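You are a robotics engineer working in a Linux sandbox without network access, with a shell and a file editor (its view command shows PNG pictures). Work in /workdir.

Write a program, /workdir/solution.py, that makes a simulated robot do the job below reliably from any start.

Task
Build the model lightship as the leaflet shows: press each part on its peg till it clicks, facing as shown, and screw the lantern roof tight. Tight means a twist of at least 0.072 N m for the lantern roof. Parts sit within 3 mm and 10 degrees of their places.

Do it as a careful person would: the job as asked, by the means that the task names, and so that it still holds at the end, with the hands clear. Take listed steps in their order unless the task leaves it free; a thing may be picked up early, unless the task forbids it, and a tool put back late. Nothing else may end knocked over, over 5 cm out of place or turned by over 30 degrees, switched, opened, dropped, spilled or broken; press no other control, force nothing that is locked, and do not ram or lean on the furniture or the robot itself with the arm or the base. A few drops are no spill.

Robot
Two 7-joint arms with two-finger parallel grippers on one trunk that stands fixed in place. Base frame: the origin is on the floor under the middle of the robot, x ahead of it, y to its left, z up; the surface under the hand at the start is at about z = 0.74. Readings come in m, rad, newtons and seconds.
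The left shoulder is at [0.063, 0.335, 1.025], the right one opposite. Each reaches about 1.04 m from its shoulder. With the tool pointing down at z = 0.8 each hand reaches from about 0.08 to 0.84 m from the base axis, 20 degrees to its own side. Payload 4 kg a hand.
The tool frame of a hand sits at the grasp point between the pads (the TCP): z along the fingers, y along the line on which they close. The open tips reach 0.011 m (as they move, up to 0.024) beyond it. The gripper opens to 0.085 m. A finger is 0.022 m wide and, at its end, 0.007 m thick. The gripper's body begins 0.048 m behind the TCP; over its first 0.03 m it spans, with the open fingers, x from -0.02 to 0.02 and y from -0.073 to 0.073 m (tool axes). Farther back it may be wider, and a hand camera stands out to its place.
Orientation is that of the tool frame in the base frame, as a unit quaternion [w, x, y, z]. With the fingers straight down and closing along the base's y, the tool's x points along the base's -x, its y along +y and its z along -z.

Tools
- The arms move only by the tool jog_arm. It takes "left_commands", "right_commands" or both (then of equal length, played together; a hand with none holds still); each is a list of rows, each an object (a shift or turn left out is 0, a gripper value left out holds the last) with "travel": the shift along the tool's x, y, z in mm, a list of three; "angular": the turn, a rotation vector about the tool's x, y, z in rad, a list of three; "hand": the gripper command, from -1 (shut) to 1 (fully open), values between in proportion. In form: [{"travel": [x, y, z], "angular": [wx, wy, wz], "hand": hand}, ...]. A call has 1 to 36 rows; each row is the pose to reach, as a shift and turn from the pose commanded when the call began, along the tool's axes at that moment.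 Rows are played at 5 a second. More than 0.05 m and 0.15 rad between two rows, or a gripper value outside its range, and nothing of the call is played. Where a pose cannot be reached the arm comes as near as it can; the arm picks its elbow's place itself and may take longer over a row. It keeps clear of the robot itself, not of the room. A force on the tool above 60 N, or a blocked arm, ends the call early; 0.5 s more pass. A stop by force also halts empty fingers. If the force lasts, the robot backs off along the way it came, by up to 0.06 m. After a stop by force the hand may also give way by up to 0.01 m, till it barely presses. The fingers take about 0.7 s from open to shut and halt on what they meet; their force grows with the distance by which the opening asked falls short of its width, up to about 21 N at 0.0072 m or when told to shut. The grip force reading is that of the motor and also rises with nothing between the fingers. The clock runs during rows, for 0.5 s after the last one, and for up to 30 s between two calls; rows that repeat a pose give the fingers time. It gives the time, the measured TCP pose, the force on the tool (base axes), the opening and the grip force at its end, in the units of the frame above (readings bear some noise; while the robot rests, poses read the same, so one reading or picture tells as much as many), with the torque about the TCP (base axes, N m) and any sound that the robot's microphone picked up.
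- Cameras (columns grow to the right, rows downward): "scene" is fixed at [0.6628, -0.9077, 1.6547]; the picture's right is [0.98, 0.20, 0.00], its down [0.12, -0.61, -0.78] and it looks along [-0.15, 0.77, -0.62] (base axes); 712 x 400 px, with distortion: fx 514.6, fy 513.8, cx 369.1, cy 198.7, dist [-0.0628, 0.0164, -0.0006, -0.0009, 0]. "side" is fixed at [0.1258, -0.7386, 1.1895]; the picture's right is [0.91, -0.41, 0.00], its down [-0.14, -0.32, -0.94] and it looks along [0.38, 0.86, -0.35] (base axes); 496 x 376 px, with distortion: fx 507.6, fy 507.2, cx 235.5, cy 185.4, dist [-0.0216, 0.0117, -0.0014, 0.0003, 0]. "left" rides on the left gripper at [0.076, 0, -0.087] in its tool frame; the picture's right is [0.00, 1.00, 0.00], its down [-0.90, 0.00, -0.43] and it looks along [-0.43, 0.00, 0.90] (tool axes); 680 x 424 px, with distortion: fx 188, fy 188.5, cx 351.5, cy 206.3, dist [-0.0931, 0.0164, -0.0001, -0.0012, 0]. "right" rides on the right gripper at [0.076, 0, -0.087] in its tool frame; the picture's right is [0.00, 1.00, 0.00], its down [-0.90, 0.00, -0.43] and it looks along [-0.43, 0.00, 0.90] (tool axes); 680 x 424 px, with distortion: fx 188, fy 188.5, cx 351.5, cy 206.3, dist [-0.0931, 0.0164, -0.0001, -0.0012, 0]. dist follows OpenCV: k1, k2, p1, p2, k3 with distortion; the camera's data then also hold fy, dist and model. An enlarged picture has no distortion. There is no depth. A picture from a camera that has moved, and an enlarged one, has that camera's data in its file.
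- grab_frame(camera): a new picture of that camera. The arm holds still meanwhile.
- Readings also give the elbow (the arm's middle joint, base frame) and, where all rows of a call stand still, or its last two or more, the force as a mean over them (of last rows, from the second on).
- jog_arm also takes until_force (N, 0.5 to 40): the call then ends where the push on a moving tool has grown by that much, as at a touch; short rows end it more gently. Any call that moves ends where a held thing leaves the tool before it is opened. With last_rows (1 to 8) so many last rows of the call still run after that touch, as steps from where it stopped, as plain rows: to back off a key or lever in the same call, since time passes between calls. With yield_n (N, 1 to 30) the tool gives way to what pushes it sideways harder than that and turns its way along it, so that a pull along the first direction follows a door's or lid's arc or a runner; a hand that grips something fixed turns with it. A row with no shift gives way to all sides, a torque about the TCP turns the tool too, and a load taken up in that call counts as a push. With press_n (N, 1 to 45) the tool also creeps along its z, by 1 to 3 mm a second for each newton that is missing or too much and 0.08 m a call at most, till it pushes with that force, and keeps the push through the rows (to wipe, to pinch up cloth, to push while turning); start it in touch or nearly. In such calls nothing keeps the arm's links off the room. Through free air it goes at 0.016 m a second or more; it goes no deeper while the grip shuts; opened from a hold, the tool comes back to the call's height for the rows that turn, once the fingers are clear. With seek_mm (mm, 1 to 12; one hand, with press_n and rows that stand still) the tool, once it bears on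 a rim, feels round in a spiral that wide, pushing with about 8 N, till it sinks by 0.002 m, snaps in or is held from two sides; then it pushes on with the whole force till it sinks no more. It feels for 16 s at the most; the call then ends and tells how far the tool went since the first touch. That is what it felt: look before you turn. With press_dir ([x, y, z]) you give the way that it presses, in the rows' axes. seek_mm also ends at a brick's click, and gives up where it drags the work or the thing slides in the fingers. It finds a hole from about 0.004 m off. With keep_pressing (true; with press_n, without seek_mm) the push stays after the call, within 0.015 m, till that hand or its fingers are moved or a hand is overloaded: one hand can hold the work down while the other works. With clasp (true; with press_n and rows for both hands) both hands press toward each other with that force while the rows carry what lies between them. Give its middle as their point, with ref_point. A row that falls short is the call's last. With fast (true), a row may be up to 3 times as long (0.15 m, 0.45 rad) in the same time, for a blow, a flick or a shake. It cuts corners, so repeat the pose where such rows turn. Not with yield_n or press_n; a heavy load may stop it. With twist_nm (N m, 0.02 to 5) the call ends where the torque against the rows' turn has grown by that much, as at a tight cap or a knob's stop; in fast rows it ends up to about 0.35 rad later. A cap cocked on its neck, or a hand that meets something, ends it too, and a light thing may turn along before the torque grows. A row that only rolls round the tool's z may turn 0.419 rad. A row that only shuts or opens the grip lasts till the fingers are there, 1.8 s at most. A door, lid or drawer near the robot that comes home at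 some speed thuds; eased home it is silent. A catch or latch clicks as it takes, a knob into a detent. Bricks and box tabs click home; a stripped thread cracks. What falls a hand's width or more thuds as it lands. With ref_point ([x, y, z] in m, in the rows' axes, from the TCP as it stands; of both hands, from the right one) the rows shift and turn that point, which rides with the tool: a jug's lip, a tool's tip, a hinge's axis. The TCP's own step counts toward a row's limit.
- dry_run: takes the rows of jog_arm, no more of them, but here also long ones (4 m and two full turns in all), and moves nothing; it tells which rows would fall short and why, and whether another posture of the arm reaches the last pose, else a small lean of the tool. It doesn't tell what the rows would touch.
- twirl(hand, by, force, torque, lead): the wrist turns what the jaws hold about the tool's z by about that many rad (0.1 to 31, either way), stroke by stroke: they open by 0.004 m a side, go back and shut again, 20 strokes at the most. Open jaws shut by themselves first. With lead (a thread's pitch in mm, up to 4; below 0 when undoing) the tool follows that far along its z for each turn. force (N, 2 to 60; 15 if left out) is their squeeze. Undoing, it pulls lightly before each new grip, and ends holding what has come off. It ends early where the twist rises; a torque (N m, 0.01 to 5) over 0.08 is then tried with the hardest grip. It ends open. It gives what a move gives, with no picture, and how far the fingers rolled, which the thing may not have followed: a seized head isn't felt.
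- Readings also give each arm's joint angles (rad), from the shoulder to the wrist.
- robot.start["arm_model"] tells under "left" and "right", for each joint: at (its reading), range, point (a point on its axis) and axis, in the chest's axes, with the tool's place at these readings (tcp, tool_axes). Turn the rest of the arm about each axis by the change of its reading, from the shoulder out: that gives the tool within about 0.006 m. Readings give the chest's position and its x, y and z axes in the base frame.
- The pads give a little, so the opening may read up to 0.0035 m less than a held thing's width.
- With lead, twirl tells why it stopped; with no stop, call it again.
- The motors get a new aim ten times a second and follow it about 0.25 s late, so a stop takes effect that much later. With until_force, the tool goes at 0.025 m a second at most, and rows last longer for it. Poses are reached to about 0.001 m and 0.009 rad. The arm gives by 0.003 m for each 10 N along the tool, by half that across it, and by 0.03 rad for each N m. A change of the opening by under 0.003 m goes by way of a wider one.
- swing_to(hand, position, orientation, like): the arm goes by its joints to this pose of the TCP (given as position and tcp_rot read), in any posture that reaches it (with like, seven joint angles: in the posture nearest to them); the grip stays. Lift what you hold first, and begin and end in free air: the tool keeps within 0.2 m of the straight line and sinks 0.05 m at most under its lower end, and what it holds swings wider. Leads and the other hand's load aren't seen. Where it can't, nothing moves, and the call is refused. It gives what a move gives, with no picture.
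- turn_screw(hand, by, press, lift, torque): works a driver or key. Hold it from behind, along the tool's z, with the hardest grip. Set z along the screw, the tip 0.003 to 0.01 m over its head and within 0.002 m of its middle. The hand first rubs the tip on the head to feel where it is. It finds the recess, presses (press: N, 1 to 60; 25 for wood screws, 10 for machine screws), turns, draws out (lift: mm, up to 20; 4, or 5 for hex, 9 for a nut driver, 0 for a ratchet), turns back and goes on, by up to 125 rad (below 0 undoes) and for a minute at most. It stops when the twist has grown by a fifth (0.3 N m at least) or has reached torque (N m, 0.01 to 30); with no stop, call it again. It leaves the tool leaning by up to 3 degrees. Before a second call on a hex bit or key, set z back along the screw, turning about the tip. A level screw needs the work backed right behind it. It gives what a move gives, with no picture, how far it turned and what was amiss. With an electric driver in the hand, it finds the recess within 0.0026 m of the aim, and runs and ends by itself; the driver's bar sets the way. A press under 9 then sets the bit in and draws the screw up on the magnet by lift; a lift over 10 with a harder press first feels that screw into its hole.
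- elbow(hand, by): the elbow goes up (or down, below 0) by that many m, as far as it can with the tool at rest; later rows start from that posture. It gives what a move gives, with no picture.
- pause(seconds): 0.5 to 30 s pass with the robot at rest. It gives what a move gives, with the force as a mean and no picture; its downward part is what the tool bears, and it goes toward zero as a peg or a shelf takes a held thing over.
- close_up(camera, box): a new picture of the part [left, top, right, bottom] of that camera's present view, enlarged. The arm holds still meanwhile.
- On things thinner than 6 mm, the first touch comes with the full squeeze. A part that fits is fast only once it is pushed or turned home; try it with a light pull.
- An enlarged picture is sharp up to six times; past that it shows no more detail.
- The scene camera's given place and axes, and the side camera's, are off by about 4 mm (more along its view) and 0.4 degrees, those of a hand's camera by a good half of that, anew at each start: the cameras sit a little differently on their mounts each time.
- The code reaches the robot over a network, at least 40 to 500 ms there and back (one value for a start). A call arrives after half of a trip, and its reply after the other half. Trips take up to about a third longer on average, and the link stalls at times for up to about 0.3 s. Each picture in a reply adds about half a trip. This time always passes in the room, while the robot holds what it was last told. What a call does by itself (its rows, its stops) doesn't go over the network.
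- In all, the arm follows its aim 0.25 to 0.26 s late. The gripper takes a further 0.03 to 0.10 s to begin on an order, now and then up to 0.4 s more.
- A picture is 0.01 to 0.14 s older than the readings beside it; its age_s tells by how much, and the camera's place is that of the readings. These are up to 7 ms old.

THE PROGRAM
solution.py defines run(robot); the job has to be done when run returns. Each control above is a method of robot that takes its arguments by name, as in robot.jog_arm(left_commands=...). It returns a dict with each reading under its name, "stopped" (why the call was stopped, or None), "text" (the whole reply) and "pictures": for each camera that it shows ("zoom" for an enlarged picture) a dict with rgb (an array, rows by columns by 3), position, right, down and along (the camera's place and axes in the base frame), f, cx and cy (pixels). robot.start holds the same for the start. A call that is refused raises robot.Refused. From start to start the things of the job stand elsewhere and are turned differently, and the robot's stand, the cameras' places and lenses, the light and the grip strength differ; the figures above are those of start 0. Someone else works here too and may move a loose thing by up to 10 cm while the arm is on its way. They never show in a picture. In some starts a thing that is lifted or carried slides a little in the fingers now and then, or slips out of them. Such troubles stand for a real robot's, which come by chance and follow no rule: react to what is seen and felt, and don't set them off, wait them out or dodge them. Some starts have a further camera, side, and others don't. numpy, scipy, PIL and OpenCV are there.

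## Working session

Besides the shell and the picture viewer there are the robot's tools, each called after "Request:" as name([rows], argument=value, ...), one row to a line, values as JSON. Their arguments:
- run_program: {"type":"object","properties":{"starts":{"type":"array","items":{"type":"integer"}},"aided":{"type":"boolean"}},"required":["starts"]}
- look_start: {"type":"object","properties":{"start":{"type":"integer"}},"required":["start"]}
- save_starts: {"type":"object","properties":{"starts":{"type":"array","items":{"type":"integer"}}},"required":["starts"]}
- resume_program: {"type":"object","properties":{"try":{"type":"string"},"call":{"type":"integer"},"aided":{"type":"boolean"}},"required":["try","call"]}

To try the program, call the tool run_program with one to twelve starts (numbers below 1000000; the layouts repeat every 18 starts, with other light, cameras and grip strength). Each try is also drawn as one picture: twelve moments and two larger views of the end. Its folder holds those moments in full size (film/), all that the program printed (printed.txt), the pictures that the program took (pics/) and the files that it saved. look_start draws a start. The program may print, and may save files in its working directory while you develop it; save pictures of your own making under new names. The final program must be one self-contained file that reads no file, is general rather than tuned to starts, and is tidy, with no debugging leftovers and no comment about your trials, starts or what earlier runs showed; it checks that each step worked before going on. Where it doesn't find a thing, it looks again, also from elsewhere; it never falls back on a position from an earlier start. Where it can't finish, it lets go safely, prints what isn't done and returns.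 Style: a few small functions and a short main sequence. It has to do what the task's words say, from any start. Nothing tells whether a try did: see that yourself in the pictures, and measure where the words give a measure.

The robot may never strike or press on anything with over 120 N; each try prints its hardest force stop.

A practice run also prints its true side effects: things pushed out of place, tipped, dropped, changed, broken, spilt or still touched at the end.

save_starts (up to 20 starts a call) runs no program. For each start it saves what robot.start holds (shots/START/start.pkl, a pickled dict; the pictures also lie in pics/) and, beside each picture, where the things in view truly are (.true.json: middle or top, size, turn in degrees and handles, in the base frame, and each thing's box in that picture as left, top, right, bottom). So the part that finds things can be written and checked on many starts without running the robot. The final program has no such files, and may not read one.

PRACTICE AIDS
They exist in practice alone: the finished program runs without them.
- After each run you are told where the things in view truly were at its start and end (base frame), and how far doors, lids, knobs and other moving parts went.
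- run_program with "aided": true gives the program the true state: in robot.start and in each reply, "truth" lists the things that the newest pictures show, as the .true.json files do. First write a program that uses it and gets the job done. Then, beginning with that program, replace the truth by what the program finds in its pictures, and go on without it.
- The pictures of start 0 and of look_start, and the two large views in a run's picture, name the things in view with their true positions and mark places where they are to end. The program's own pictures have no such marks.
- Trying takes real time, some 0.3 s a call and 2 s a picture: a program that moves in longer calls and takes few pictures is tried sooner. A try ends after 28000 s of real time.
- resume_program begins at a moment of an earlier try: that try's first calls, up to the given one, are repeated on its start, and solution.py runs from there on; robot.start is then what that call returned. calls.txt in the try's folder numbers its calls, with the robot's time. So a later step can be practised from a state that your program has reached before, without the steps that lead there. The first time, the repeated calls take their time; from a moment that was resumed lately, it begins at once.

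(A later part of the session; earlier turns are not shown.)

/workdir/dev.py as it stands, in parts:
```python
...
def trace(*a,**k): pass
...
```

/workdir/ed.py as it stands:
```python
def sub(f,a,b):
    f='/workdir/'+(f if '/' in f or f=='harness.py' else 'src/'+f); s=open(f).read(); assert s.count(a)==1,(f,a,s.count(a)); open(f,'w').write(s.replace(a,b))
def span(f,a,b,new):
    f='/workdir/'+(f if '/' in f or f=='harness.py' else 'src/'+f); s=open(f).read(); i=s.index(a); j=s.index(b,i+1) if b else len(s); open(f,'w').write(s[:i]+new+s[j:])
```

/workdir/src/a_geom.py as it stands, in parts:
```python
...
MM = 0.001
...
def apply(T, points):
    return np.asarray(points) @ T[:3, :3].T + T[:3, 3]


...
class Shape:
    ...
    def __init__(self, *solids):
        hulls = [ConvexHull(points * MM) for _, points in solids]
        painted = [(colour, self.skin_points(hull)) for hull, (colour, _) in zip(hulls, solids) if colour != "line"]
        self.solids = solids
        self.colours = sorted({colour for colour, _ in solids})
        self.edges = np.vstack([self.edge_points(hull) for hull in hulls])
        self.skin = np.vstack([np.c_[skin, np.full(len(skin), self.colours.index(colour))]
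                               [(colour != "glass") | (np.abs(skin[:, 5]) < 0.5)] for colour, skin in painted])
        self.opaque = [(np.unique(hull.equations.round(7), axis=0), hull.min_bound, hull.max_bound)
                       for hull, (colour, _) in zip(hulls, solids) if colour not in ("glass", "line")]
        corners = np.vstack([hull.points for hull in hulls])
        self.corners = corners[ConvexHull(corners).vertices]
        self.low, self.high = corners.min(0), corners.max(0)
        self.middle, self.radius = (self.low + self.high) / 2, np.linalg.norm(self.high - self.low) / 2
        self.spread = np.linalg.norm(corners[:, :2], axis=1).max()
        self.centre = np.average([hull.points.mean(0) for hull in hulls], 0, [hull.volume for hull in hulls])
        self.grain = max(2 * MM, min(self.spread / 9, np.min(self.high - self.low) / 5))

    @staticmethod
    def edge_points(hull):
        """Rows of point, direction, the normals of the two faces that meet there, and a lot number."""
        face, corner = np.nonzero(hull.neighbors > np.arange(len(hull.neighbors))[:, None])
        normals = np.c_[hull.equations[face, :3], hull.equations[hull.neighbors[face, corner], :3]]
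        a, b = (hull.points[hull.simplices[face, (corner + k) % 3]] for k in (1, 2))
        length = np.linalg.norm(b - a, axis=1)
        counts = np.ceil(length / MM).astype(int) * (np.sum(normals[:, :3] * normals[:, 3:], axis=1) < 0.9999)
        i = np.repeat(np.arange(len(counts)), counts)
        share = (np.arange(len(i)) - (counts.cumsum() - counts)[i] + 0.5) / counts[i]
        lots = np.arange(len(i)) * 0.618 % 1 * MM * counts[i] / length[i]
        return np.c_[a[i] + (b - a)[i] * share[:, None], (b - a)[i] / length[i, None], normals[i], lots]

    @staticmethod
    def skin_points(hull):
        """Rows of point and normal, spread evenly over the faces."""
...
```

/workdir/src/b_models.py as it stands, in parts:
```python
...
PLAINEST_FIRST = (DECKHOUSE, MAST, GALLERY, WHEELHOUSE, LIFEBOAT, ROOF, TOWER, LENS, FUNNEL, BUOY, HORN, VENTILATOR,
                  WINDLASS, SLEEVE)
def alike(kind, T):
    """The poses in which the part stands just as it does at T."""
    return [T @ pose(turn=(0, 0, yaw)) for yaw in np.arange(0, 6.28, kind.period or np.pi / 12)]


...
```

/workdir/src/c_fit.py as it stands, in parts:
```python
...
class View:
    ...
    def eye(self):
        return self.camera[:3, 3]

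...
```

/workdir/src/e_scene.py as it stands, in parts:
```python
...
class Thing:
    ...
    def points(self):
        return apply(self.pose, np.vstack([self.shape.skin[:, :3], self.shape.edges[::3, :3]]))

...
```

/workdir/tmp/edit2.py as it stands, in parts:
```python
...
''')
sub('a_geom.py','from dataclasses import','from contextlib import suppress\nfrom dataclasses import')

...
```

View /workdir/v/t.png

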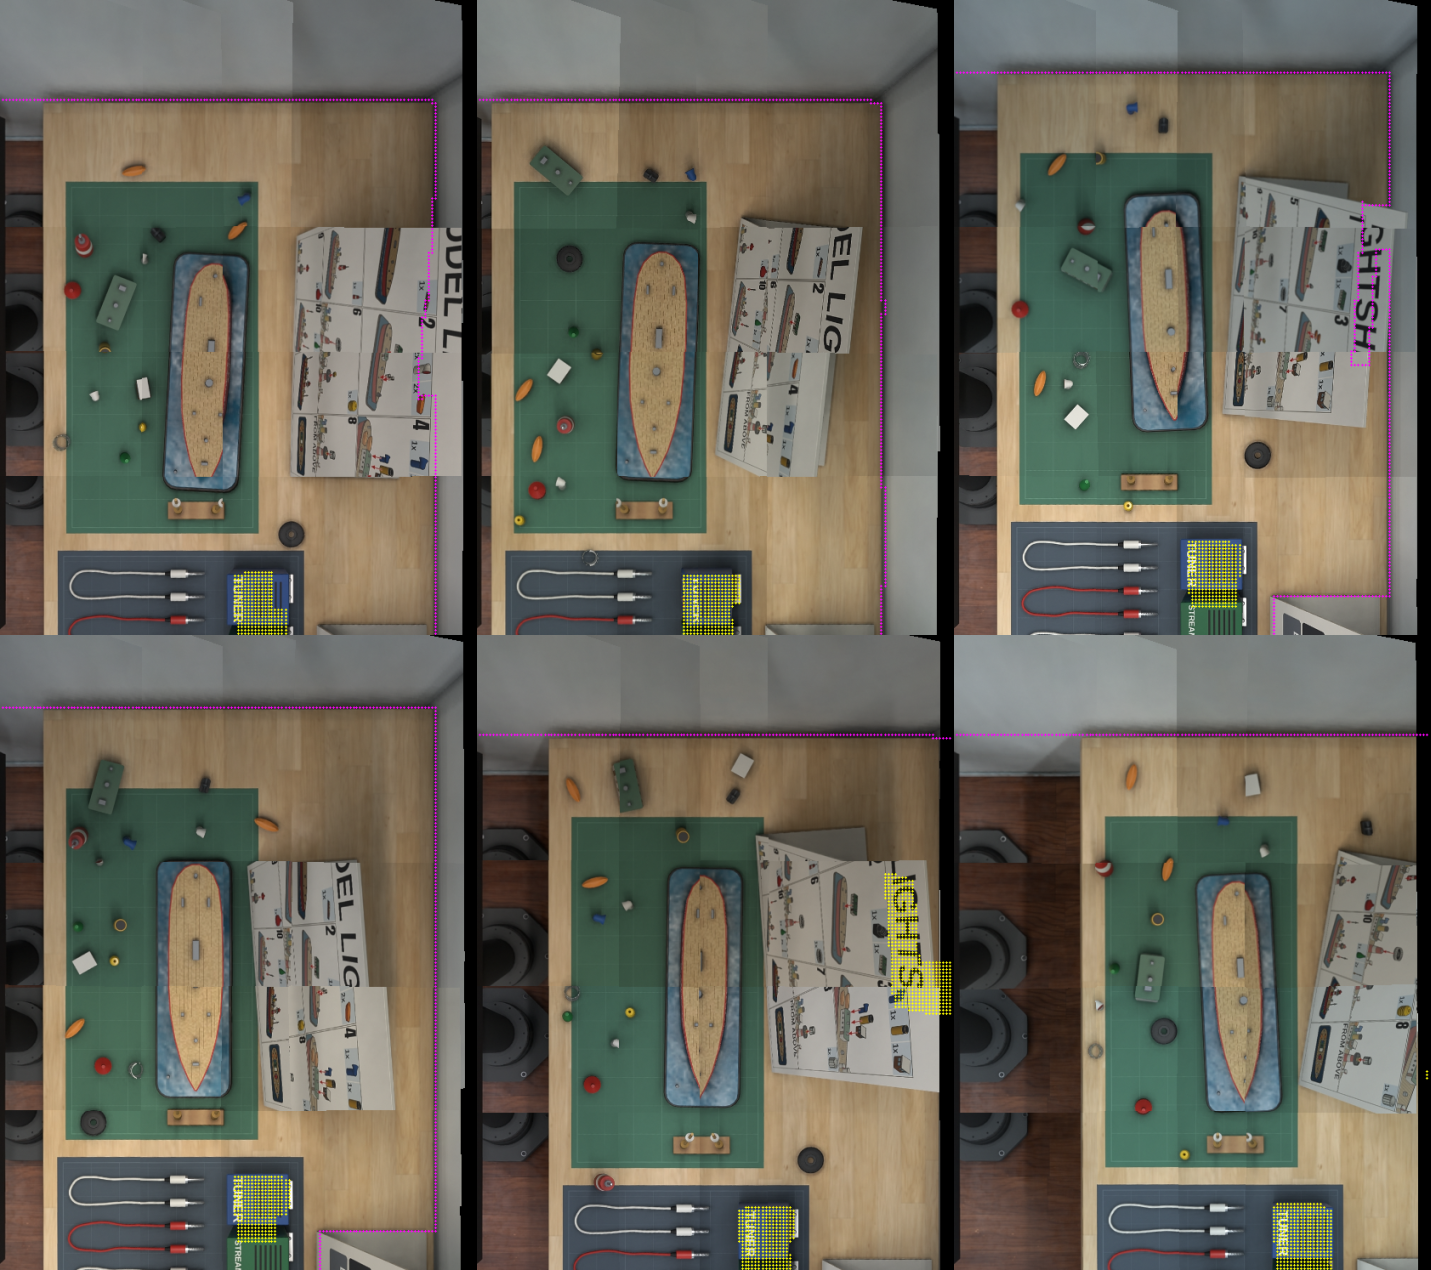

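```bash
cd /workdir && export OMP_NUM_THREADS=1 && cat > tmp/w1.py <<'E'
exec(open('dev.py').read())
for kind in PLAINEST_FIRST:
    pts=kind.shape.corners-kind.shape.centre; planes=ConvexHull(pts).equations; known=[(0,0,1)]; out=[]
    for plane in planes[np.argsort(-planes[:,3])]:
        up,height=-plane[:3],-plane[3]
        if (planes@[*(-height*up),1]).max()<1e-6 and np.max(known@up)<0.975:
            known+=[apply(T,up) for T in alike(kind,np.eye(4))]
            across=np.cross(up,[0,0,1])+[0,1e-4,0]; turn=np.array([np.cross(across,up),across,up*np.linalg.norm(across)])/np.linalg.norm(across)
            q=pts@turn.T; feet=q[q[:,2]<-height+.3*MM]
            out.append('%.0f/az%.0f h%.1f tipx %.0f tipy %.0f'%(np.degrees(np.arccos(up[2])),np.degrees(np.arctan2(up[1],up[0])),height*1e3,*[np.degrees(np.arctan(min(feet[:,k].max(),-feet[:,k].min())/height)) for k in(0,1)]))
    print(kind.name,(kind.shape.centre*1e3).round(1),' | '.join(out))
E
python tmp/w1.py; python - <<'E'
import pickle
for r in('022_start41','023_start41'):
    d=pickle.load(open(f'/workdir/runs/{r}/trace.pkl','rb')); T={}
    for n,kw,rep in d['calls']:
        for t in rep.get('truth') or []:
            if t.get('tilt',0)>3: T[t['name']]=t
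    for t in T.values(): print(r,{k:v for k,v in t.items() if k in('name','centre','tilt','yaw','size','top')})
E
```

```text
deckhouse [ 0.2 -0.  14.8] 179/az-180 h14.9 tipx 26 tipy 17 | 156/az-89 h14.9 tipx 13 tipy 63 | 156/az89 h14.9 tipx 13 tipy 63 | 90/az90 h20.0 tipx 20 tipy 63 | 90/az-90 h20.0 tipx 20 tipy 63 | 90/az-180 h41.8 tipx 10 tipy 23 | 90/az-0 h42.2 tipx 10 tipy 23
mast [-0.   0.  37.2] 91/az-174 h6.7 tipx 80 tipy 17 | 180/az180 h70.5 tipx 2 tipy 2
railed gallery [-0.   0.   2.3] 180/az-0 h8.9 tipx 69 tipy 69 | 90/az-152 h22.9 tipx 6 tipy 6
wheelhouse [-0.   0.  14.8] 180/az0 h7.2 tipx 61 tipy 67 | 86/az-0 h12.6 tipx 33 tipy 53 | 86/az-90 h16.6 tipx 27 tipy 37
lifeboat [0.  0.  9.1] 180/az0 h5.9 tipx 72 tipy 22 | 155/az90 h6.4 tipx 6 tipy 58 | 83/az-90 h7.3 tipx 31 tipy 32 | 67/az-180 h19.2 tipx 5 tipy 4
lantern roof [-0.   0.   9.7] 128/az152 h11.2 tipx 41 tipy 7 | 180/az180 h14.3 tipx 11 tipy 11
light tower [-0.   0.  36.1] 94/az62 h12.7 tipx 68 tipy 7 | 180/az180 h70.9 tipx 2 tipy 2
beacon lens [-0.   0.   9.5] 90/az62 h7.9 tipx 35 tipy 6 | 180/az180 h9.6 tipx 32 tipy 32
funnel [-0.  -0.  21.3] 90/az17 h9.5 tipx 65 tipy 6 | 180/az180 h20.9 tipx 20 tipy 20
buoy [-0.  -0.  13.3] 106/az163 h7.9 tipx 32 tipy 6 | 180/az180 h18.4 tipx 9 tipy 9
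fog horn [-2.  -0.  18.4] 90/az-101 h6.9 tipx 52 tipy 26 | 90/az101 h6.9 tipx 52 tipy 26 | 90/az-180 h8.5 tipx 50 tipy 19 | 89/az163 h8.8 tipx 46 tipy 8 | 89/az-163 h8.8 tipx 46 tipy 8 | 90/az-0 h10.0 tipx 10 tipy 42 | 72/az-2 h10.0 tipx 12 tipy 12 | 70/az-42 h10.9 tipx 41 tipy 10 | 70/az42 h10.9 tipx 41 tipy 10
ventilator [ 0.3 -0.  17.8] 90/az73 h6.5 tipx 31 tipy 14 | 90/az-73 h6.5 tipx 31 tipy 14 | 90/az-51 h6.6 tipx 53 tipy 14 | 90/az51 h6.6 tipx 53 tipy 14 | 90/az-1 h6.8 tipx 58 tipy 23 | 90/az-180 h6.8 tipx 2 tipy 49 | 80/az129 h9.2 tipx 46 tipy 10 | 80/az-129 h9.2 tipx 46 tipy 10
windlass [-0.   0.   9.1] 112/az0 h7.9 tipx 13 tipy 52 | 90/az180 h8.0 tipx 10 tipy 52 | 174/az0 h11.0 tipx 6 tipy 8 | 90/az-90 h12.0 tipx 37 tipy 27
lantern sleeve [-0.  0. 13.] 90/az-141 h12.6 tipx 46 tipy 6 | 180/az-0 h13.0 tipx 44 tipy 44
022_start41 {'name': 'light tower', 'centre': [0.394, 0.05, 0.752], 'size': [0.03, 0.03, 0.107], 'yaw': 48.0, 'tilt': 94}
022_start41 {'name': 'ship funnel', 'centre': [0.755, 0.296, 0.75], 'size': [0.019, 0.019, 0.042], 'yaw': -5.0, 'tilt': 90}
022_start41 {'name': 'ventilator', 'centre': [0.478, 0.038, 0.747], 'size': [0.014, 0.016, 0.034], 'yaw': -158.0, 'tilt': 90}
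022_start41 {'name': 'fog horn', 'centre': [0.327, 0.192, 0.747], 'size': [0.019, 0.018, 0.035], 'yaw': -77.0, 'tilt': 90}
022_start41 {'name': 'lifeboat', 'centre': [0.65, 0.325, 0.747], 'size': [0.045, 0.016, 0.015], 'yaw': -168.0, 'tilt': 146}
022_start41 {'name': 'windlass', 'centre': [0.22, 0.452, 0.008], 'size': [0.016, 0.024, 0.02], 'yaw': -170.0, 'tilt': 90}
022_start41 {'name': 'beacon lens', 'centre': [0.347, -0.06, 0.747], 'size': [0.015, 0.015, 0.019], 'yaw': 51.0, 'tilt': 90}
022_start41 {'name': 'railed gallery', 'centre': [0.45, -0.184, 0.746], 'size': [0.046, 0.046, 0.012], 'yaw': 168.0, 'tilt': 180}
022_start41 {'name': 'lantern roof', 'centre': [-0.012, -0.651, 0.01], 'size': [0.03, 0.03, 0.024], 'yaw': -59.0, 'tilt': 129}
022_start41 {'name': 'lantern sleeve', 'centre': [0.602, -0.298, 0.876], 'size': [0.025, 0.025, 0.026], 'yaw': 50.0, 'tilt': 31}
023_start41 {'name': 'beacon lens', 'centre': [0.388, -0.003, 0.747], 'size': [0.015, 0.015, 0.019], 'yaw': -1.0, 'tilt': 90}
023_start41 {'name': 'lantern sleeve', 'centre': [0.93, -0.425, 0.753], 'size': [0.025, 0.025, 0.026], 'yaw': -32.0, 'tilt': 90}
023_start41 {'name': 'windlass', 'centre': [0.342, 0.118, 0.748], 'size': [0.016, 0.024, 0.02], 'yaw': 40.0, 'tilt': 90}
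023_start41 {'name': 'lifeboat', 'centre': [0.575, 0.289, 0.747], 'size': [0.045, 0.016, 0.015], 'yaw': 76.0, 'tilt': 180}
023_start41 {'name': 'ventilator', 'centre': [0.448, -0.03, 0.878], 'size': [0.014, 0.016, 0.034], 'yaw': -100.0, 'tilt': 42}
023_start41 {'name': 'ship funnel', 'centre': [0.473, 0.02, 0.876], 'size': [0.019, 0.019, 0.042], 'yaw': -151.0, 'tilt': 90}
023_start41 {'name': 'fog horn', 'centre': [0.319, 0.244, 0.747], 'size': [0.019, 0.018, 0.035], 'yaw': -127.0, 'tilt': 90}
023_start41 {'name': 'light tower', 'centre': [0.376, 0.033, 0.752], 'size': [0.03, 0.03, 0.107], 'yaw': -103.0, 'tilt': 94}
```

```bash
cd /workdir && export OMP_NUM_THREADS=1 && cp -r src src_old4 && cat > tmp/ed1.py <<'E'
from ed import *
sub('a_geom.py','self.centre = np.average([hull.points.mean(0) for hull in hulls], 0, [hull.volume for hull in hulls])',
 'self.centre = np.average([self.centroid(hull) for hull in hulls], 0, [hull.volume for hull in hulls])')
sub('a_geom.py','''    @staticmethod
    def edge_points''','''    @staticmethod
    def centroid(hull):
        inside = hull.points.mean(0)
        faces = hull.points[hull.simplices] - inside
        return inside + np.average(faces.sum(1) / 4, 0, np.abs(np.linalg.det(faces)))

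    @staticmethod
    def edge_points''')
E
PYTHONPATH=. python tmp/ed1.py; python tmp/w1.py
```

```text
deckhouse [ 0.2  0.  11.6] 156/az-89 h17.8 tipx 15 tipy 59 | 156/az89 h17.8 tipx 15 tipy 59 | 179/az-180 h18.1 tipx 22 tipy 14 | 90/az90 h20.0 tipx 27 tipy 63 | 90/az-90 h20.0 tipx 27 tipy 63 | 90/az-180 h41.8 tipx 14 tipy 23 | 90/az-0 h42.2 tipx 14 tipy 23
mast [-0.   0.  34.4] 91/az174 h6.7 tipx 79 tipy 17 | 180/az180 h73.3 tipx 1 tipy 1
railed gallery [-0.   0.   2.3] 180/az-0 h8.9 tipx 69 tipy 69 | 90/az-73 h22.9 tipx 6 tipy 6
wheelhouse [-0.  -0.  11.6] 180/az0 h10.4 tipx 51 tipy 59 | 86/az180 h12.3 tipx 41 tipy 54 | 86/az-90 h16.3 tipx 33 tipy 38
lifeboat [0.  0.  7.6] 83/az-90 h7.1 tipx 39 tipy 32 | 180/az0 h7.4 tipx 68 tipy 18 | 155/az-90 h7.7 tipx 9 tipy 53 | 67/az-0 h18.6 tipx 1 tipy 4
lantern roof [-0.   0.   7.5] 128/az152 h12.5 tipx 32 tipy 7 | 90/az-141 h14.7 tipx 6 tipy 6 | 180/az180 h16.5 tipx 10 tipy 10
light tower [-0.   0.  32.6] 94/az62 h12.9 tipx 69 tipy 7 | 180/az180 h74.4 tipx 2 tipy 2
beacon lens [-0.   0.   9.5] 90/az-51 h7.9 tipx 35 tipy 6 | 180/az180 h9.6 tipx 32 tipy 32
funnel [-0.  -0.  21.3] 90/az17 h9.5 tipx 65 tipy 6 | 180/az180 h20.9 tipx 20 tipy 20
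buoy [-0.   0.  10.8] 106/az163 h8.6 tipx 16 tipy 6 | 180/az180 h20.9 tipx 8 tipy 8
fog horn [-2.7 -0.  18.4] 90/az101 h7.0 tipx 52 tipy 30 | 90/az-101 h7.0 tipx 52 tipy 30 | 90/az-180 h9.2 tipx 48 tipy 18 | 90/az-0 h9.3 tipx 11 tipy 44 | 72/az-2 h9.4 tipx 12 tipy 12 | 89/az163 h9.5 tipx 44 tipy 7 | 89/az-163 h9.5 tipx 44 tipy 7
ventilator [ 0.7 -0.  17.8] 90/az-180 h6.4 tipx 2 tipy 52 | 90/az79 h6.6 tipx 55 tipy 17 | 90/az-79 h6.6 tipx 55 tipy 17 | 90/az51 h6.9 tipx 52 tipy 11 | 90/az-51 h6.9 tipx 52 tipy 11 | 90/az1 h7.2 tipx 56 tipy 22
windlass [-0.   0.   7.8] 90/az180 h8.0 tipx 18 tipy 52 | 112/az0 h8.4 tipx 4 tipy 50 | 90/az90 h12.0 tipx 33 tipy 27
lantern sleeve [-0.  0. 13.] 90/az6 h12.6 tipx 46 tipy 6 | 180/az-0 h13.0 tipx 44 tipy 44
```

```bash
cd /workdir && wc -l src/*.py harness.py && cat src/a_geom.py src/b_models.py
```

```text
  176 src/a_geom.py
  164 src/b_models.py
  272 src/c_fit.py
  170 src/d_hand.py
  182 src/e_scene.py
  162 src/f_plan.py
  113 src/g_look.py
  209 src/h_work.py
   44 src/z_main.py
  104 harness.py
 1596 total
from contextlib import suppress
from dataclasses import dataclass, replace
from functools import lru_cache, partial
from itertools import product
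from operator import attrgetter, itemgetter

import cv2
import numpy as np
from scipy.spatial import ConvexHull, cKDTree
from scipy.spatial.transform import Rotation

MM = 0.001
TABLE = 0.74


# ---------------------------------------------------------------- poses

def pose(position=(0, 0, 0), turn=(0, 0, 0)):
    """A 4x4 pose from a position and a rotation vector or matrix."""
    T = np.eye(4)
    T[:3, :3] = turn if np.ndim(turn) == 2 else Rotation.from_rotvec(turn).as_matrix()
    T[:3, 3] = position
    return T


def upright(position, yaw=0.0):
    return pose(position, (0, 0, yaw))


def apply(T, points):
    return np.asarray(points) @ T[:3, :3].T + T[:3, 3]


def inverse(T):
    return pose(-T[:3, :3].T @ T[:3, 3], T[:3, :3].T)


def rotvec(T):
    return Rotation.from_matrix(T[:3, :3]).as_rotvec()


def yaw_of(T):
    return np.arctan2(T[1, 0], T[0, 0])


def lean_of(T):
    return np.arccos(np.clip(T[2, 2], -1, 1))


def wrap(angle, period=2 * np.pi):
    return (angle + period / 2) % period - period / 2


def nudged(T, step):
    """T shifted by step[:3] and turned about its own origin by step[3:] (base axes)."""
    return pose(T[:3, 3] + step[:3], pose(turn=step[3:])[:3, :3] @ T[:3, :3])


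# ---------------------------------------------------------------- shapes (sizes in mm)

def lathe(colour, *profile, at=(0, 0, 0), axis="z", sides=32):
    """A convex solid of revolution from (radius, height) pairs."""
    a = np.arange(sides) * 2 * np.pi / sides
    points = np.vstack([np.c_[r * np.cos(a), r * np.sin(a), np.full(sides, h)] for r, h in profile])
    return colour, np.roll(points, {"z": 0, "x": 1, "y": 2}[axis], axis=1) + at


def circle(radius, z):
    """A mere line: the rim of a hole, a band or a rail."""
    return lathe("line", (radius, z), (radius, z + 0.01))


def block(colour, length, width, low, high, at=(0, 0), corner=0.0, bevel=0.0):
    """A box with rounded upright corners and a bevelled top."""
    a = np.concatenate([np.linspace(0, np.pi / 2, 5) + k * np.pi / 2 for k in range(4)])
    signs = np.repeat([[1, 1], [-1, 1], [-1, -1], [1, -1]], 5, axis=0)
    rings = [np.c_[signs * (np.array([length, width]) / 2 - corner - inset) + corner * np.c_[np.cos(a), np.sin(a)] + at,
                   np.full(20, z)] for inset, z in ((0, low), (0, high - bevel), (bevel, high))]
    return colour, np.vstack(rings)


def slab(colour, *layers):
    """A convex solid through (half outline, height) layers, mirrored about its long axis."""
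    return colour, np.array([(x, side * y, z) for outline, z in layers for x, y in outline for side in (1, -1)], float)


def shifted(solids, offset):
    return [(colour, points + offset) for colour, points in solids]


def thinned(rows, most):
    return rows if len(rows) <= most else rows[np.linspace(0, len(rows) - 1, most).astype(int)]


class Shape:
    """Coloured convex solids, with points on their edges and faces to compare with pictures."""

    def __init__(self, *solids):
        hulls = [ConvexHull(points * MM) for _, points in solids]
        painted = [(colour, self.skin_points(hull)) for hull, (colour, _) in zip(hulls, solids) if colour != "line"]
        self.solids = solids
        self.colours = sorted({colour for colour, _ in solids})
        self.edges = np.vstack([self.edge_points(hull) for hull in hulls])
        self.skin = np.vstack([np.c_[skin, np.full(len(skin), self.colours.index(colour))]
                               [(colour != "glass") | (np.abs(skin[:, 5]) < 0.5)] for colour, skin in painted])
        self.opaque = [(np.unique(hull.equations.round(7), axis=0), hull.min_bound, hull.max_bound)
                       for hull, (colour, _) in zip(hulls, solids) if colour not in ("glass", "line")]
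        corners = np.vstack([hull.points for hull in hulls])
        self.corners = corners[ConvexHull(corners).vertices]
        self.low, self.high = corners.min(0), corners.max(0)
        self.middle, self.radius = (self.low + self.high) / 2, np.linalg.norm(self.high - self.low) / 2
        self.spread = np.linalg.norm(corners[:, :2], axis=1).max()
        self.centre = np.average([self.centroid(hull) for hull in hulls], 0, [hull.volume for hull in hulls])
        self.grain = max(2 * MM, min(self.spread / 9, np.min(self.high - self.low) / 5))

    @staticmethod
    def centroid(hull):
        inside = hull.points.mean(0)
        faces = hull.points[hull.simplices] - inside
        return inside + np.average(faces.sum(1) / 4, 0, np.abs(np.linalg.det(faces)))

    @staticmethod
    def edge_points(hull):
        """Rows of point, direction, the normals of the two faces that meet there, and a lot number."""
        face, corner = np.nonzero(hull.neighbors > np.arange(len(hull.neighbors))[:, None])
        normals = np.c_[hull.equations[face, :3], hull.equations[hull.neighbors[face, corner], :3]]
        a, b = (hull.points[hull.simplices[face, (corner + k) % 3]] for k in (1, 2))
        length = np.linalg.norm(b - a, axis=1)
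        counts = np.ceil(length / MM).astype(int) * (np.sum(normals[:, :3] * normals[:, 3:], axis=1) < 0.9999)
        i = np.repeat(np.arange(len(counts)), counts)
        share = (np.arange(len(i)) - (counts.cumsum() - counts)[i] + 0.5) / counts[i]
        lots = np.arange(len(i)) * 0.618 % 1 * MM * counts[i] / length[i]
        return np.c_[a[i] + (b - a)[i] * share[:, None], (b - a)[i] / length[i, None], normals[i], lots]

    @staticmethod
    def skin_points(hull):
        """Rows of point and normal, spread evenly over the faces."""
        corners = hull.points[hull.simplices]
        areas = np.linalg.norm(np.cross(corners[:, 1] - corners[:, 0], corners[:, 2] - corners[:, 0]), axis=1).cumsum()
        count = int(np.clip(areas[-1] / 2 / (2 * MM) ** 2, 8, 6000))
        faces = np.searchsorted(areas, (np.arange(count) + 0.5) / count * areas[-1])
        shares = np.random.default_rng(0).dirichlet([1, 1, 1], count)
        return np.c_[np.einsum("nk,nkj->nj", shares, corners[faces]), hull.equations[faces, :3]]

    def hides(self, points, eye, grow=-0.2 * MM):
        """Which points lie in or behind this shape as seen from the eye (all in its own frame)."""
        hidden = np.zeros(len(points), bool)
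        sight = eye - points + 1e-9
        for planes, low, high in self.opaque:
            ends = (low - MM - points) / sight, (high + MM - points) / sight
            near = np.flatnonzero(~hidden & (np.maximum(np.minimum(*ends).max(1), 0) < np.maximum(*ends).min(1)))
            rate = sight[near] @ planes[:, :3].T + 1e-12
            way = (grow - points[near] @ planes[:, :3].T - planes[:, 3]) / rate
            hidden[near] = np.where(rate < 0, way, 0).max(1).clip(0) < np.where(rate > 0, way, 1).min(1).clip(None, 1)
        return hidden

    def gap(self, points):
        """How near the points (in its own frame) come to this shape; below zero inside it."""
        gaps = [(points @ planes[:, :3].T + planes[:, 3]).max(1).min(initial=1.0) for planes, _, _ in self.opaque]
        return min(gaps, default=1.0)

    def outline(self, eye):
        """Points and directions on the outline and the sharp edges that face the eye."""
        e = self.edges
        sight = eye - e[:, :3]
        front = [np.einsum("ij,ij->i", sight, e[:, k:k + 3]) > 0 for k in (6, 9)]
        sharp = np.einsum("ij,ij->i", e[:, 6:9], e[:, 9:12]) < 0.6
        e = e[(front[0] != front[1]) | (front[0] & sharp)]
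        sight = eye - e[:, :3]
        return e[np.linalg.norm(np.cross(sight, e[:, 3:6]), axis=1) > e[:, 12] * np.linalg.norm(sight, axis=1), :6]

    def faces(self, eye):
        """Skin points that face the eye, about evenly spread in its picture."""
        sight = eye - self.skin[:, :3]
        facing = np.einsum("ij,ij->i", sight, self.skin[:, 3:6]) / np.linalg.norm(sight, axis=1)
        return self.skin[facing > 0.1 + 0.8 * (np.arange(len(facing)) * 0.618 % 1)]


# ---------------------------------------------------------------- the kit and the gripper (sizes in mm)

def round_peg(radius, low, high, x, y=0):
    return lathe("grey", (radius, low), (radius, high - 1), (radius - 0.7, high), at=(x, y, 0), sides=16)


def flat_peg(length, width, low, high, x, y=0):
    return block("grey", length, width, low, high, at=(x, y), bevel=0.7)


def cowl(colour, *profile):
    return lathe(colour, *profile, axis="x", at=(0, 0, 25.55))


SHEER = np.c_[[-188.7, -183.7, -170.6, -150, -110, -50, 20, 70, 110, 145, 172, 189],
              [6.05, 17, 29.1, 37.1, 41.5, 42.9, 43, 39.9, 32.8, 23.2, 11.5, 2]]
DECK = np.c_[[-186.7, -182, -169.5, -149.5, -109.9, -50, 19.9, 69.8, 109.6, 144.3, 171.1, 187],
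             [5.6, 15.8, 27.4, 35.1, 39.5, 40.9, 41, 37.9, 30.8, 21.3, 9.7, 0.9]]
HULL = Shape(
    block("black", 420.3, 134.4, 0, 10.5, corner=24.6, bevel=1.5), block("sea", 412.7, 126.3, 10, 13.8, corner=22),
    slab("red", (SHEER * [0.94, 0.84], 11), (SHEER, 49.9)), slab("wood", (DECK, 48), (DECK, 50)),
    round_peg(2.93, 50, 61.7, -168.7), round_peg(2.93, 50, 61.7, 111.2), round_peg(5.5, 50, 60.8, 24.5),
    round_peg(2.8, 13.8, 21.2, 170.7, -44.6), flat_peg(30, 9.8, 50, 57.8, -56), flat_peg(4.6, 9.3, 50, 56.7, 146.8),
    *[flat_peg(13.4, 4, 50, 55.3, -128.6, side * 19.9) for side in (1, -1)],
    *[flat_peg(4.4, 4.4, 50, 57.2, 71.8, side * 20.2) for side in (1, -1)])
DECKS = (13.8, 50, 72)
LEAFLET = Shape(slab("white", ([(0, 210), (196, 210)], 0), ([(0, 210)], 3), ([(150, 210), (154, 210)], 265)))
RACK = Shape(block("wood", 90, 26, 0, 6))
BOAT = np.array([(end * x, y) for end in (1, -1) for x, y in ((22.4, 1.3), (19.1, 4.2), (12.3, 6.6), (4.5, 7.8))])


@dataclass(frozen=True, eq=False)
class Kind:
    """A kind of part: its shape, the turn after which it looks alike (0 if round), and how to hold it.

    A grip is the direction in which the fingers close, the width there and its middle along the part's x.
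    The finger tips go as low as the first of the heights that is free. A fallen part is a kind of its own,
    whose top leans over toward its x by that angle.
    """
    name: str
    shape: Shape
    period: float
    grips: tuple
    heights: tuple
    lean: float = 0.0


WINDLASS = Kind("windlass", Shape(
    block("black", 16, 24, 0, 10.4, corner=3),
    lathe("black", (5, -2.6), (6, -1.6), (6, 1.6), (5, 2.6), axis="y", at=(0, 0, 14.1)),
    lathe("black", (3.1, -11), (3.1, 11), axis="y", at=(0, 0, 14.1)),
    *[lathe("black", (1.2, end * 5.6), (5, end * 12), axis="y", at=(0, 0, 14.1)) for end in (1, -1)]),
    np.pi, ((0, 16, 0), (90, 24, 0)), (3,))
DECKHOUSE = Kind("deckhouse", Shape(
    block("white", 84, 40, 0, 21, corner=3), block("sage", 83.6, 39.6, 20, 22, corner=3),
    flat_peg(4.4, 4.4, 21, 28.3, -30), round_peg(3.75, 21, 29.7, -4), flat_peg(8, 10.5, 21, 29.3, 26)),
    2 * np.pi, ((90, 40, 0),), (4,))
VENTILATOR = Kind("ventilator", Shape(
    lathe("white", (6.5, 0), (6.5, 21.7)), cowl("white", (3, -6.45), (5.45, -3), (6.2, 1.4), (5.2, 6.1)),
    cowl("white", (4.4, -4.3), (8, 7.1))),
    2 * np.pi, ((0, 13.6, 0.3), (90, 13, -8)), (11,))
LIFEBOAT = Kind("lifeboat", Shape(
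    slab("orange", (BOAT * [0.76, 0.8], 0), (BOAT, 12.5), (BOAT * [0.82, 0.3], 15)), block("brown", 14, 4.2, -0.05, 1)),
    np.pi, ((90, 15.6, 0),), (3,))
HORN = Kind("fog horn", Shape(
    lathe("blue", (6.5, 0), (6.5, 21.2)), cowl("blue", (3, 6.5), (5.5, 3), (6, -6.1), (5, -11)),
    cowl("blue", (3.1, -0.2), (8.9, -12))),
    2 * np.pi, ((0, 18.5, -2.75), (90, 13, 6.5)), (11,))
FUNNEL = Kind("funnel", Shape(
    lathe("yellow", (9.5, 0), (9.5, 33.5)), lathe("black", (9.5, 33.5), (9.5, 41.2)),
    lathe("tan", (9.5, 41.2), (9.5, 41.8)), lathe("black", (7.7, 41), (7.7, 42.2))),
    0, ((0, 19, 0),), (16, 24))
WHEELHOUSE = Kind("wheelhouse", Shape(
    block("brown", 23, 31, 0, 21, corner=2), block("white", 26, 34, 20, 22, corner=1)),
    np.pi, ((90, 34, 0), (0, 26, 0)), (4,))
TOWER = Kind("light tower", Shape(
    lathe("red", (15.3, 0), (10.3, 69)), lathe("white", (13.35, 28), (11.97, 47)),
    lathe("grey", (4.85, 68), (4.85, 76)), lathe("grey", (1.95, 75), (1.95, 107))),
    0, ((0, 24.5, 0),), (40, 52))
GALLERY = Kind("railed gallery", Shape(
    lathe("black", (23, 0), (23, 3.8)), lathe("black", (10, 3), (10, 6.5)), circle(5.6, 6.5), circle(23, 11.2)),
    0, ((0, 46, 0),), (2,))
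LENS = Kind("beacon lens", Shape(
    lathe("yellow", (6, 0), (7.9, 4), (7.9, 15), (6, 19)), lathe("black", (2.3, 18), (2.3, 19.1))),
    0, ((0, 15.6, 0),), (9,))
SLEEVE = Kind("lantern sleeve", Shape(
    lathe("glass", (12.7, 0), (12.7, 26)), circle(12.7, 0), circle(12.7, 24)),
    0, ((0, 25, 0),), (14,))
ROOF = Kind("lantern roof", Shape(
    lathe("red", (14.8, 0), (14.8, 9.1), (4, 19.2)), lathe("red", (4, 18), (2.9, 24))),
    0, ((0, 29.6, 0),), (2,))
BUOY = Kind("buoy", Shape(
    lathe("green", (9, 0), (9, 10.7), (3, 27.6)), lathe("green", (2.9, 26), (2.9, 31.7))),
    0, ((0, 18, 0),), (3,))
MAST = Kind("mast", Shape(
    lathe("tan", (7, 0), (7, 17.6)), lathe("tan", (3.2, 17), (1.85, 107.7)), lathe("white", (6, 77.6), (6, 83.7))),
    0, ((0, 12, 0),), (66,))

# The leaflet's steps: a part and where its foot ends in the hull's frame. All parts face the bow.
STEPS = [
    (WINDLASS, (146.8, 0, 50)), (DECKHOUSE, (-56, 0, 50)),
    (VENTILATOR, (71.8, 20.2, 50)), (VENTILATOR, (71.8, -20.2, 50)),
    (LIFEBOAT, (-128.6, 19.9, 50)), (LIFEBOAT, (-128.6, -19.9, 50)),
    (HORN, (-86, 0, 72)), (FUNNEL, (-60, 0, 72)), (WHEELHOUSE, (-30, 0, 72)), (TOWER, (24.5, 0, 50)),
    (GALLERY, (24.5, 0, 120)), (LENS, (24.5, 0, 126.8)), (SLEEVE, (24.5, 0, 124)), (ROOF, (24.5, 0, 150)),
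    (BUOY, (170.7, -44.6, 13.8)), (MAST, (-168.7, 0, 50)), (MAST, (111.2, 0, 50))]
SLIDING = (GALLERY, LENS, SLEEVE)
# The deckhouse and its parts are pressed from above: the fingers' opening, and the x and height of the spot.
CROWNS = {HORN: (0, 3, 31), FUNNEL: (0, 0, 42), WHEELHOUSE: (0, 0, 22), DECKHOUSE: (28, -4, 22)}
PLAINEST_FIRST = (DECKHOUSE, MAST, GALLERY, WHEELHOUSE, LIFEBOAT, ROOF, TOWER, LENS, FUNNEL, BUOY, HORN, VENTILATOR,
                  WINDLASS, SLEEVE)


def alike(kind, T):
    """The poses in which the part stands just as it does at T."""
    return [T @ pose(turn=(0, 0, yaw)) for yaw in np.arange(0, 6.28, kind.period or np.pi / 12)]


@lru_cache(maxsize=None)
def fallen(kind):
    """A kind for each of the other ways in which the part can lie still."""
    planes = ConvexHull(kind.shape.corners - kind.shape.centre).equations
    kinds, known = [], [(0, 0, 1), (0, 0, -1 if kind in (LENS, SLEEVE) else 1)]
    for plane in planes[np.argsort(-planes[:, 3])]:
        up, height = -plane[:3], -plane[3]
        if (planes @ [*(-height * up), 1]).max() < 1e-6 and np.max(known @ up) < 0.92:
            known += [apply(T, up) for T in alike(kind, np.eye(4))]
            across = np.cross(up, [0, 0, 1]) + [0, 1e-4, 0]
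            turn = np.array([np.cross(across, up), across, up * np.linalg.norm(across)]) / np.linalg.norm(across)
            rest = pose(([0, 0, height] - turn @ kind.shape.centre) / MM, turn)
            shape = Shape(*[(colour, apply(rest, points)) for colour, points in kind.shape.solids])
            feet = shape.corners[shape.corners[:, 2] < 0.3 * MM, 0]
            x, y = shape.skin[:, :2].T / MM
            width, beyond = np.ptp(y[np.abs(x) < 9]), 2 * y[(x > 6) & (x < 15)].max(initial=0)
            grips = ((90, width, 0), (90, width, 6))[:1 + (beyond > 0.85 * width)]
            if min(feet.max(), -feet.min()) > 0.2 * height:
                kinds.append(Kind(kind.name, shape, 2 * np.pi, grips, (1.5,), lean_of(rest)))
    return kinds


def tip_of(opening):
    """How far the finger tips reach beyond the TCP at this opening."""
    return np.sqrt(0.0571 ** 2 - (opening / 2 - 0.0049) ** 2) - 0.032


@lru_cache(maxsize=None)
def fingers(opening_mm):
    """The fingers with their links, in the tool's frame."""
    w, tip = opening_mm / 2, tip_of(opening_mm * MM) / MM
    pad = (w, tip), (w + 8, tip), (w + 8, tip - 38), (w, tip - 38)
    knuckle = (w + 5, tip - 17), (w + 14, tip - 24), (w + 32, tip - 47), (w + 32, tip - 57), (w + 2, tip - 50)
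    links = (w + 2, tip - 42), (w + 14, tip - 40), (w + 32, tip - 50), (70, -90), (25, -90), (7, -77)
    return Shape(*[("black", np.array([(x, side * y, z) for x in (half, -half) for y, z in outline]))
                   for half, outline in ((11, pad), (13.5, knuckle), (19.5, links)) for side in (1, -1)])


PAD = [(side * (6 + 4.9 * np.cos(a)), 6 + 4.9 * np.sin(a)) for side in (1, -1) for a in np.linspace(0, np.pi / 2, 7)]
OPEN_PADS = Shape(*[("black", np.array([(x, side * y, z) for x, z in PAD + [(10.9, -26.4), (-10.9, -26.4)] for y in ys]))
                    for side in (1, -1) for ys in ((42.6, 44.1), (42.6, 49.25))])
WRIST = Shape(block("black", 62, 76, -150, -63, corner=15), lathe("white", (47, -360), (47, -125), sides=12),
              block("black", 38, 34, -125, -80, at=(82, 0)), block("black", 125, 40, -135, -108, at=(2, 0)),
              block("black", 30, 40, -135, -82, at=(-47, 0)), block("white", 60, 96, -170, -128, at=(56, 0)))
```

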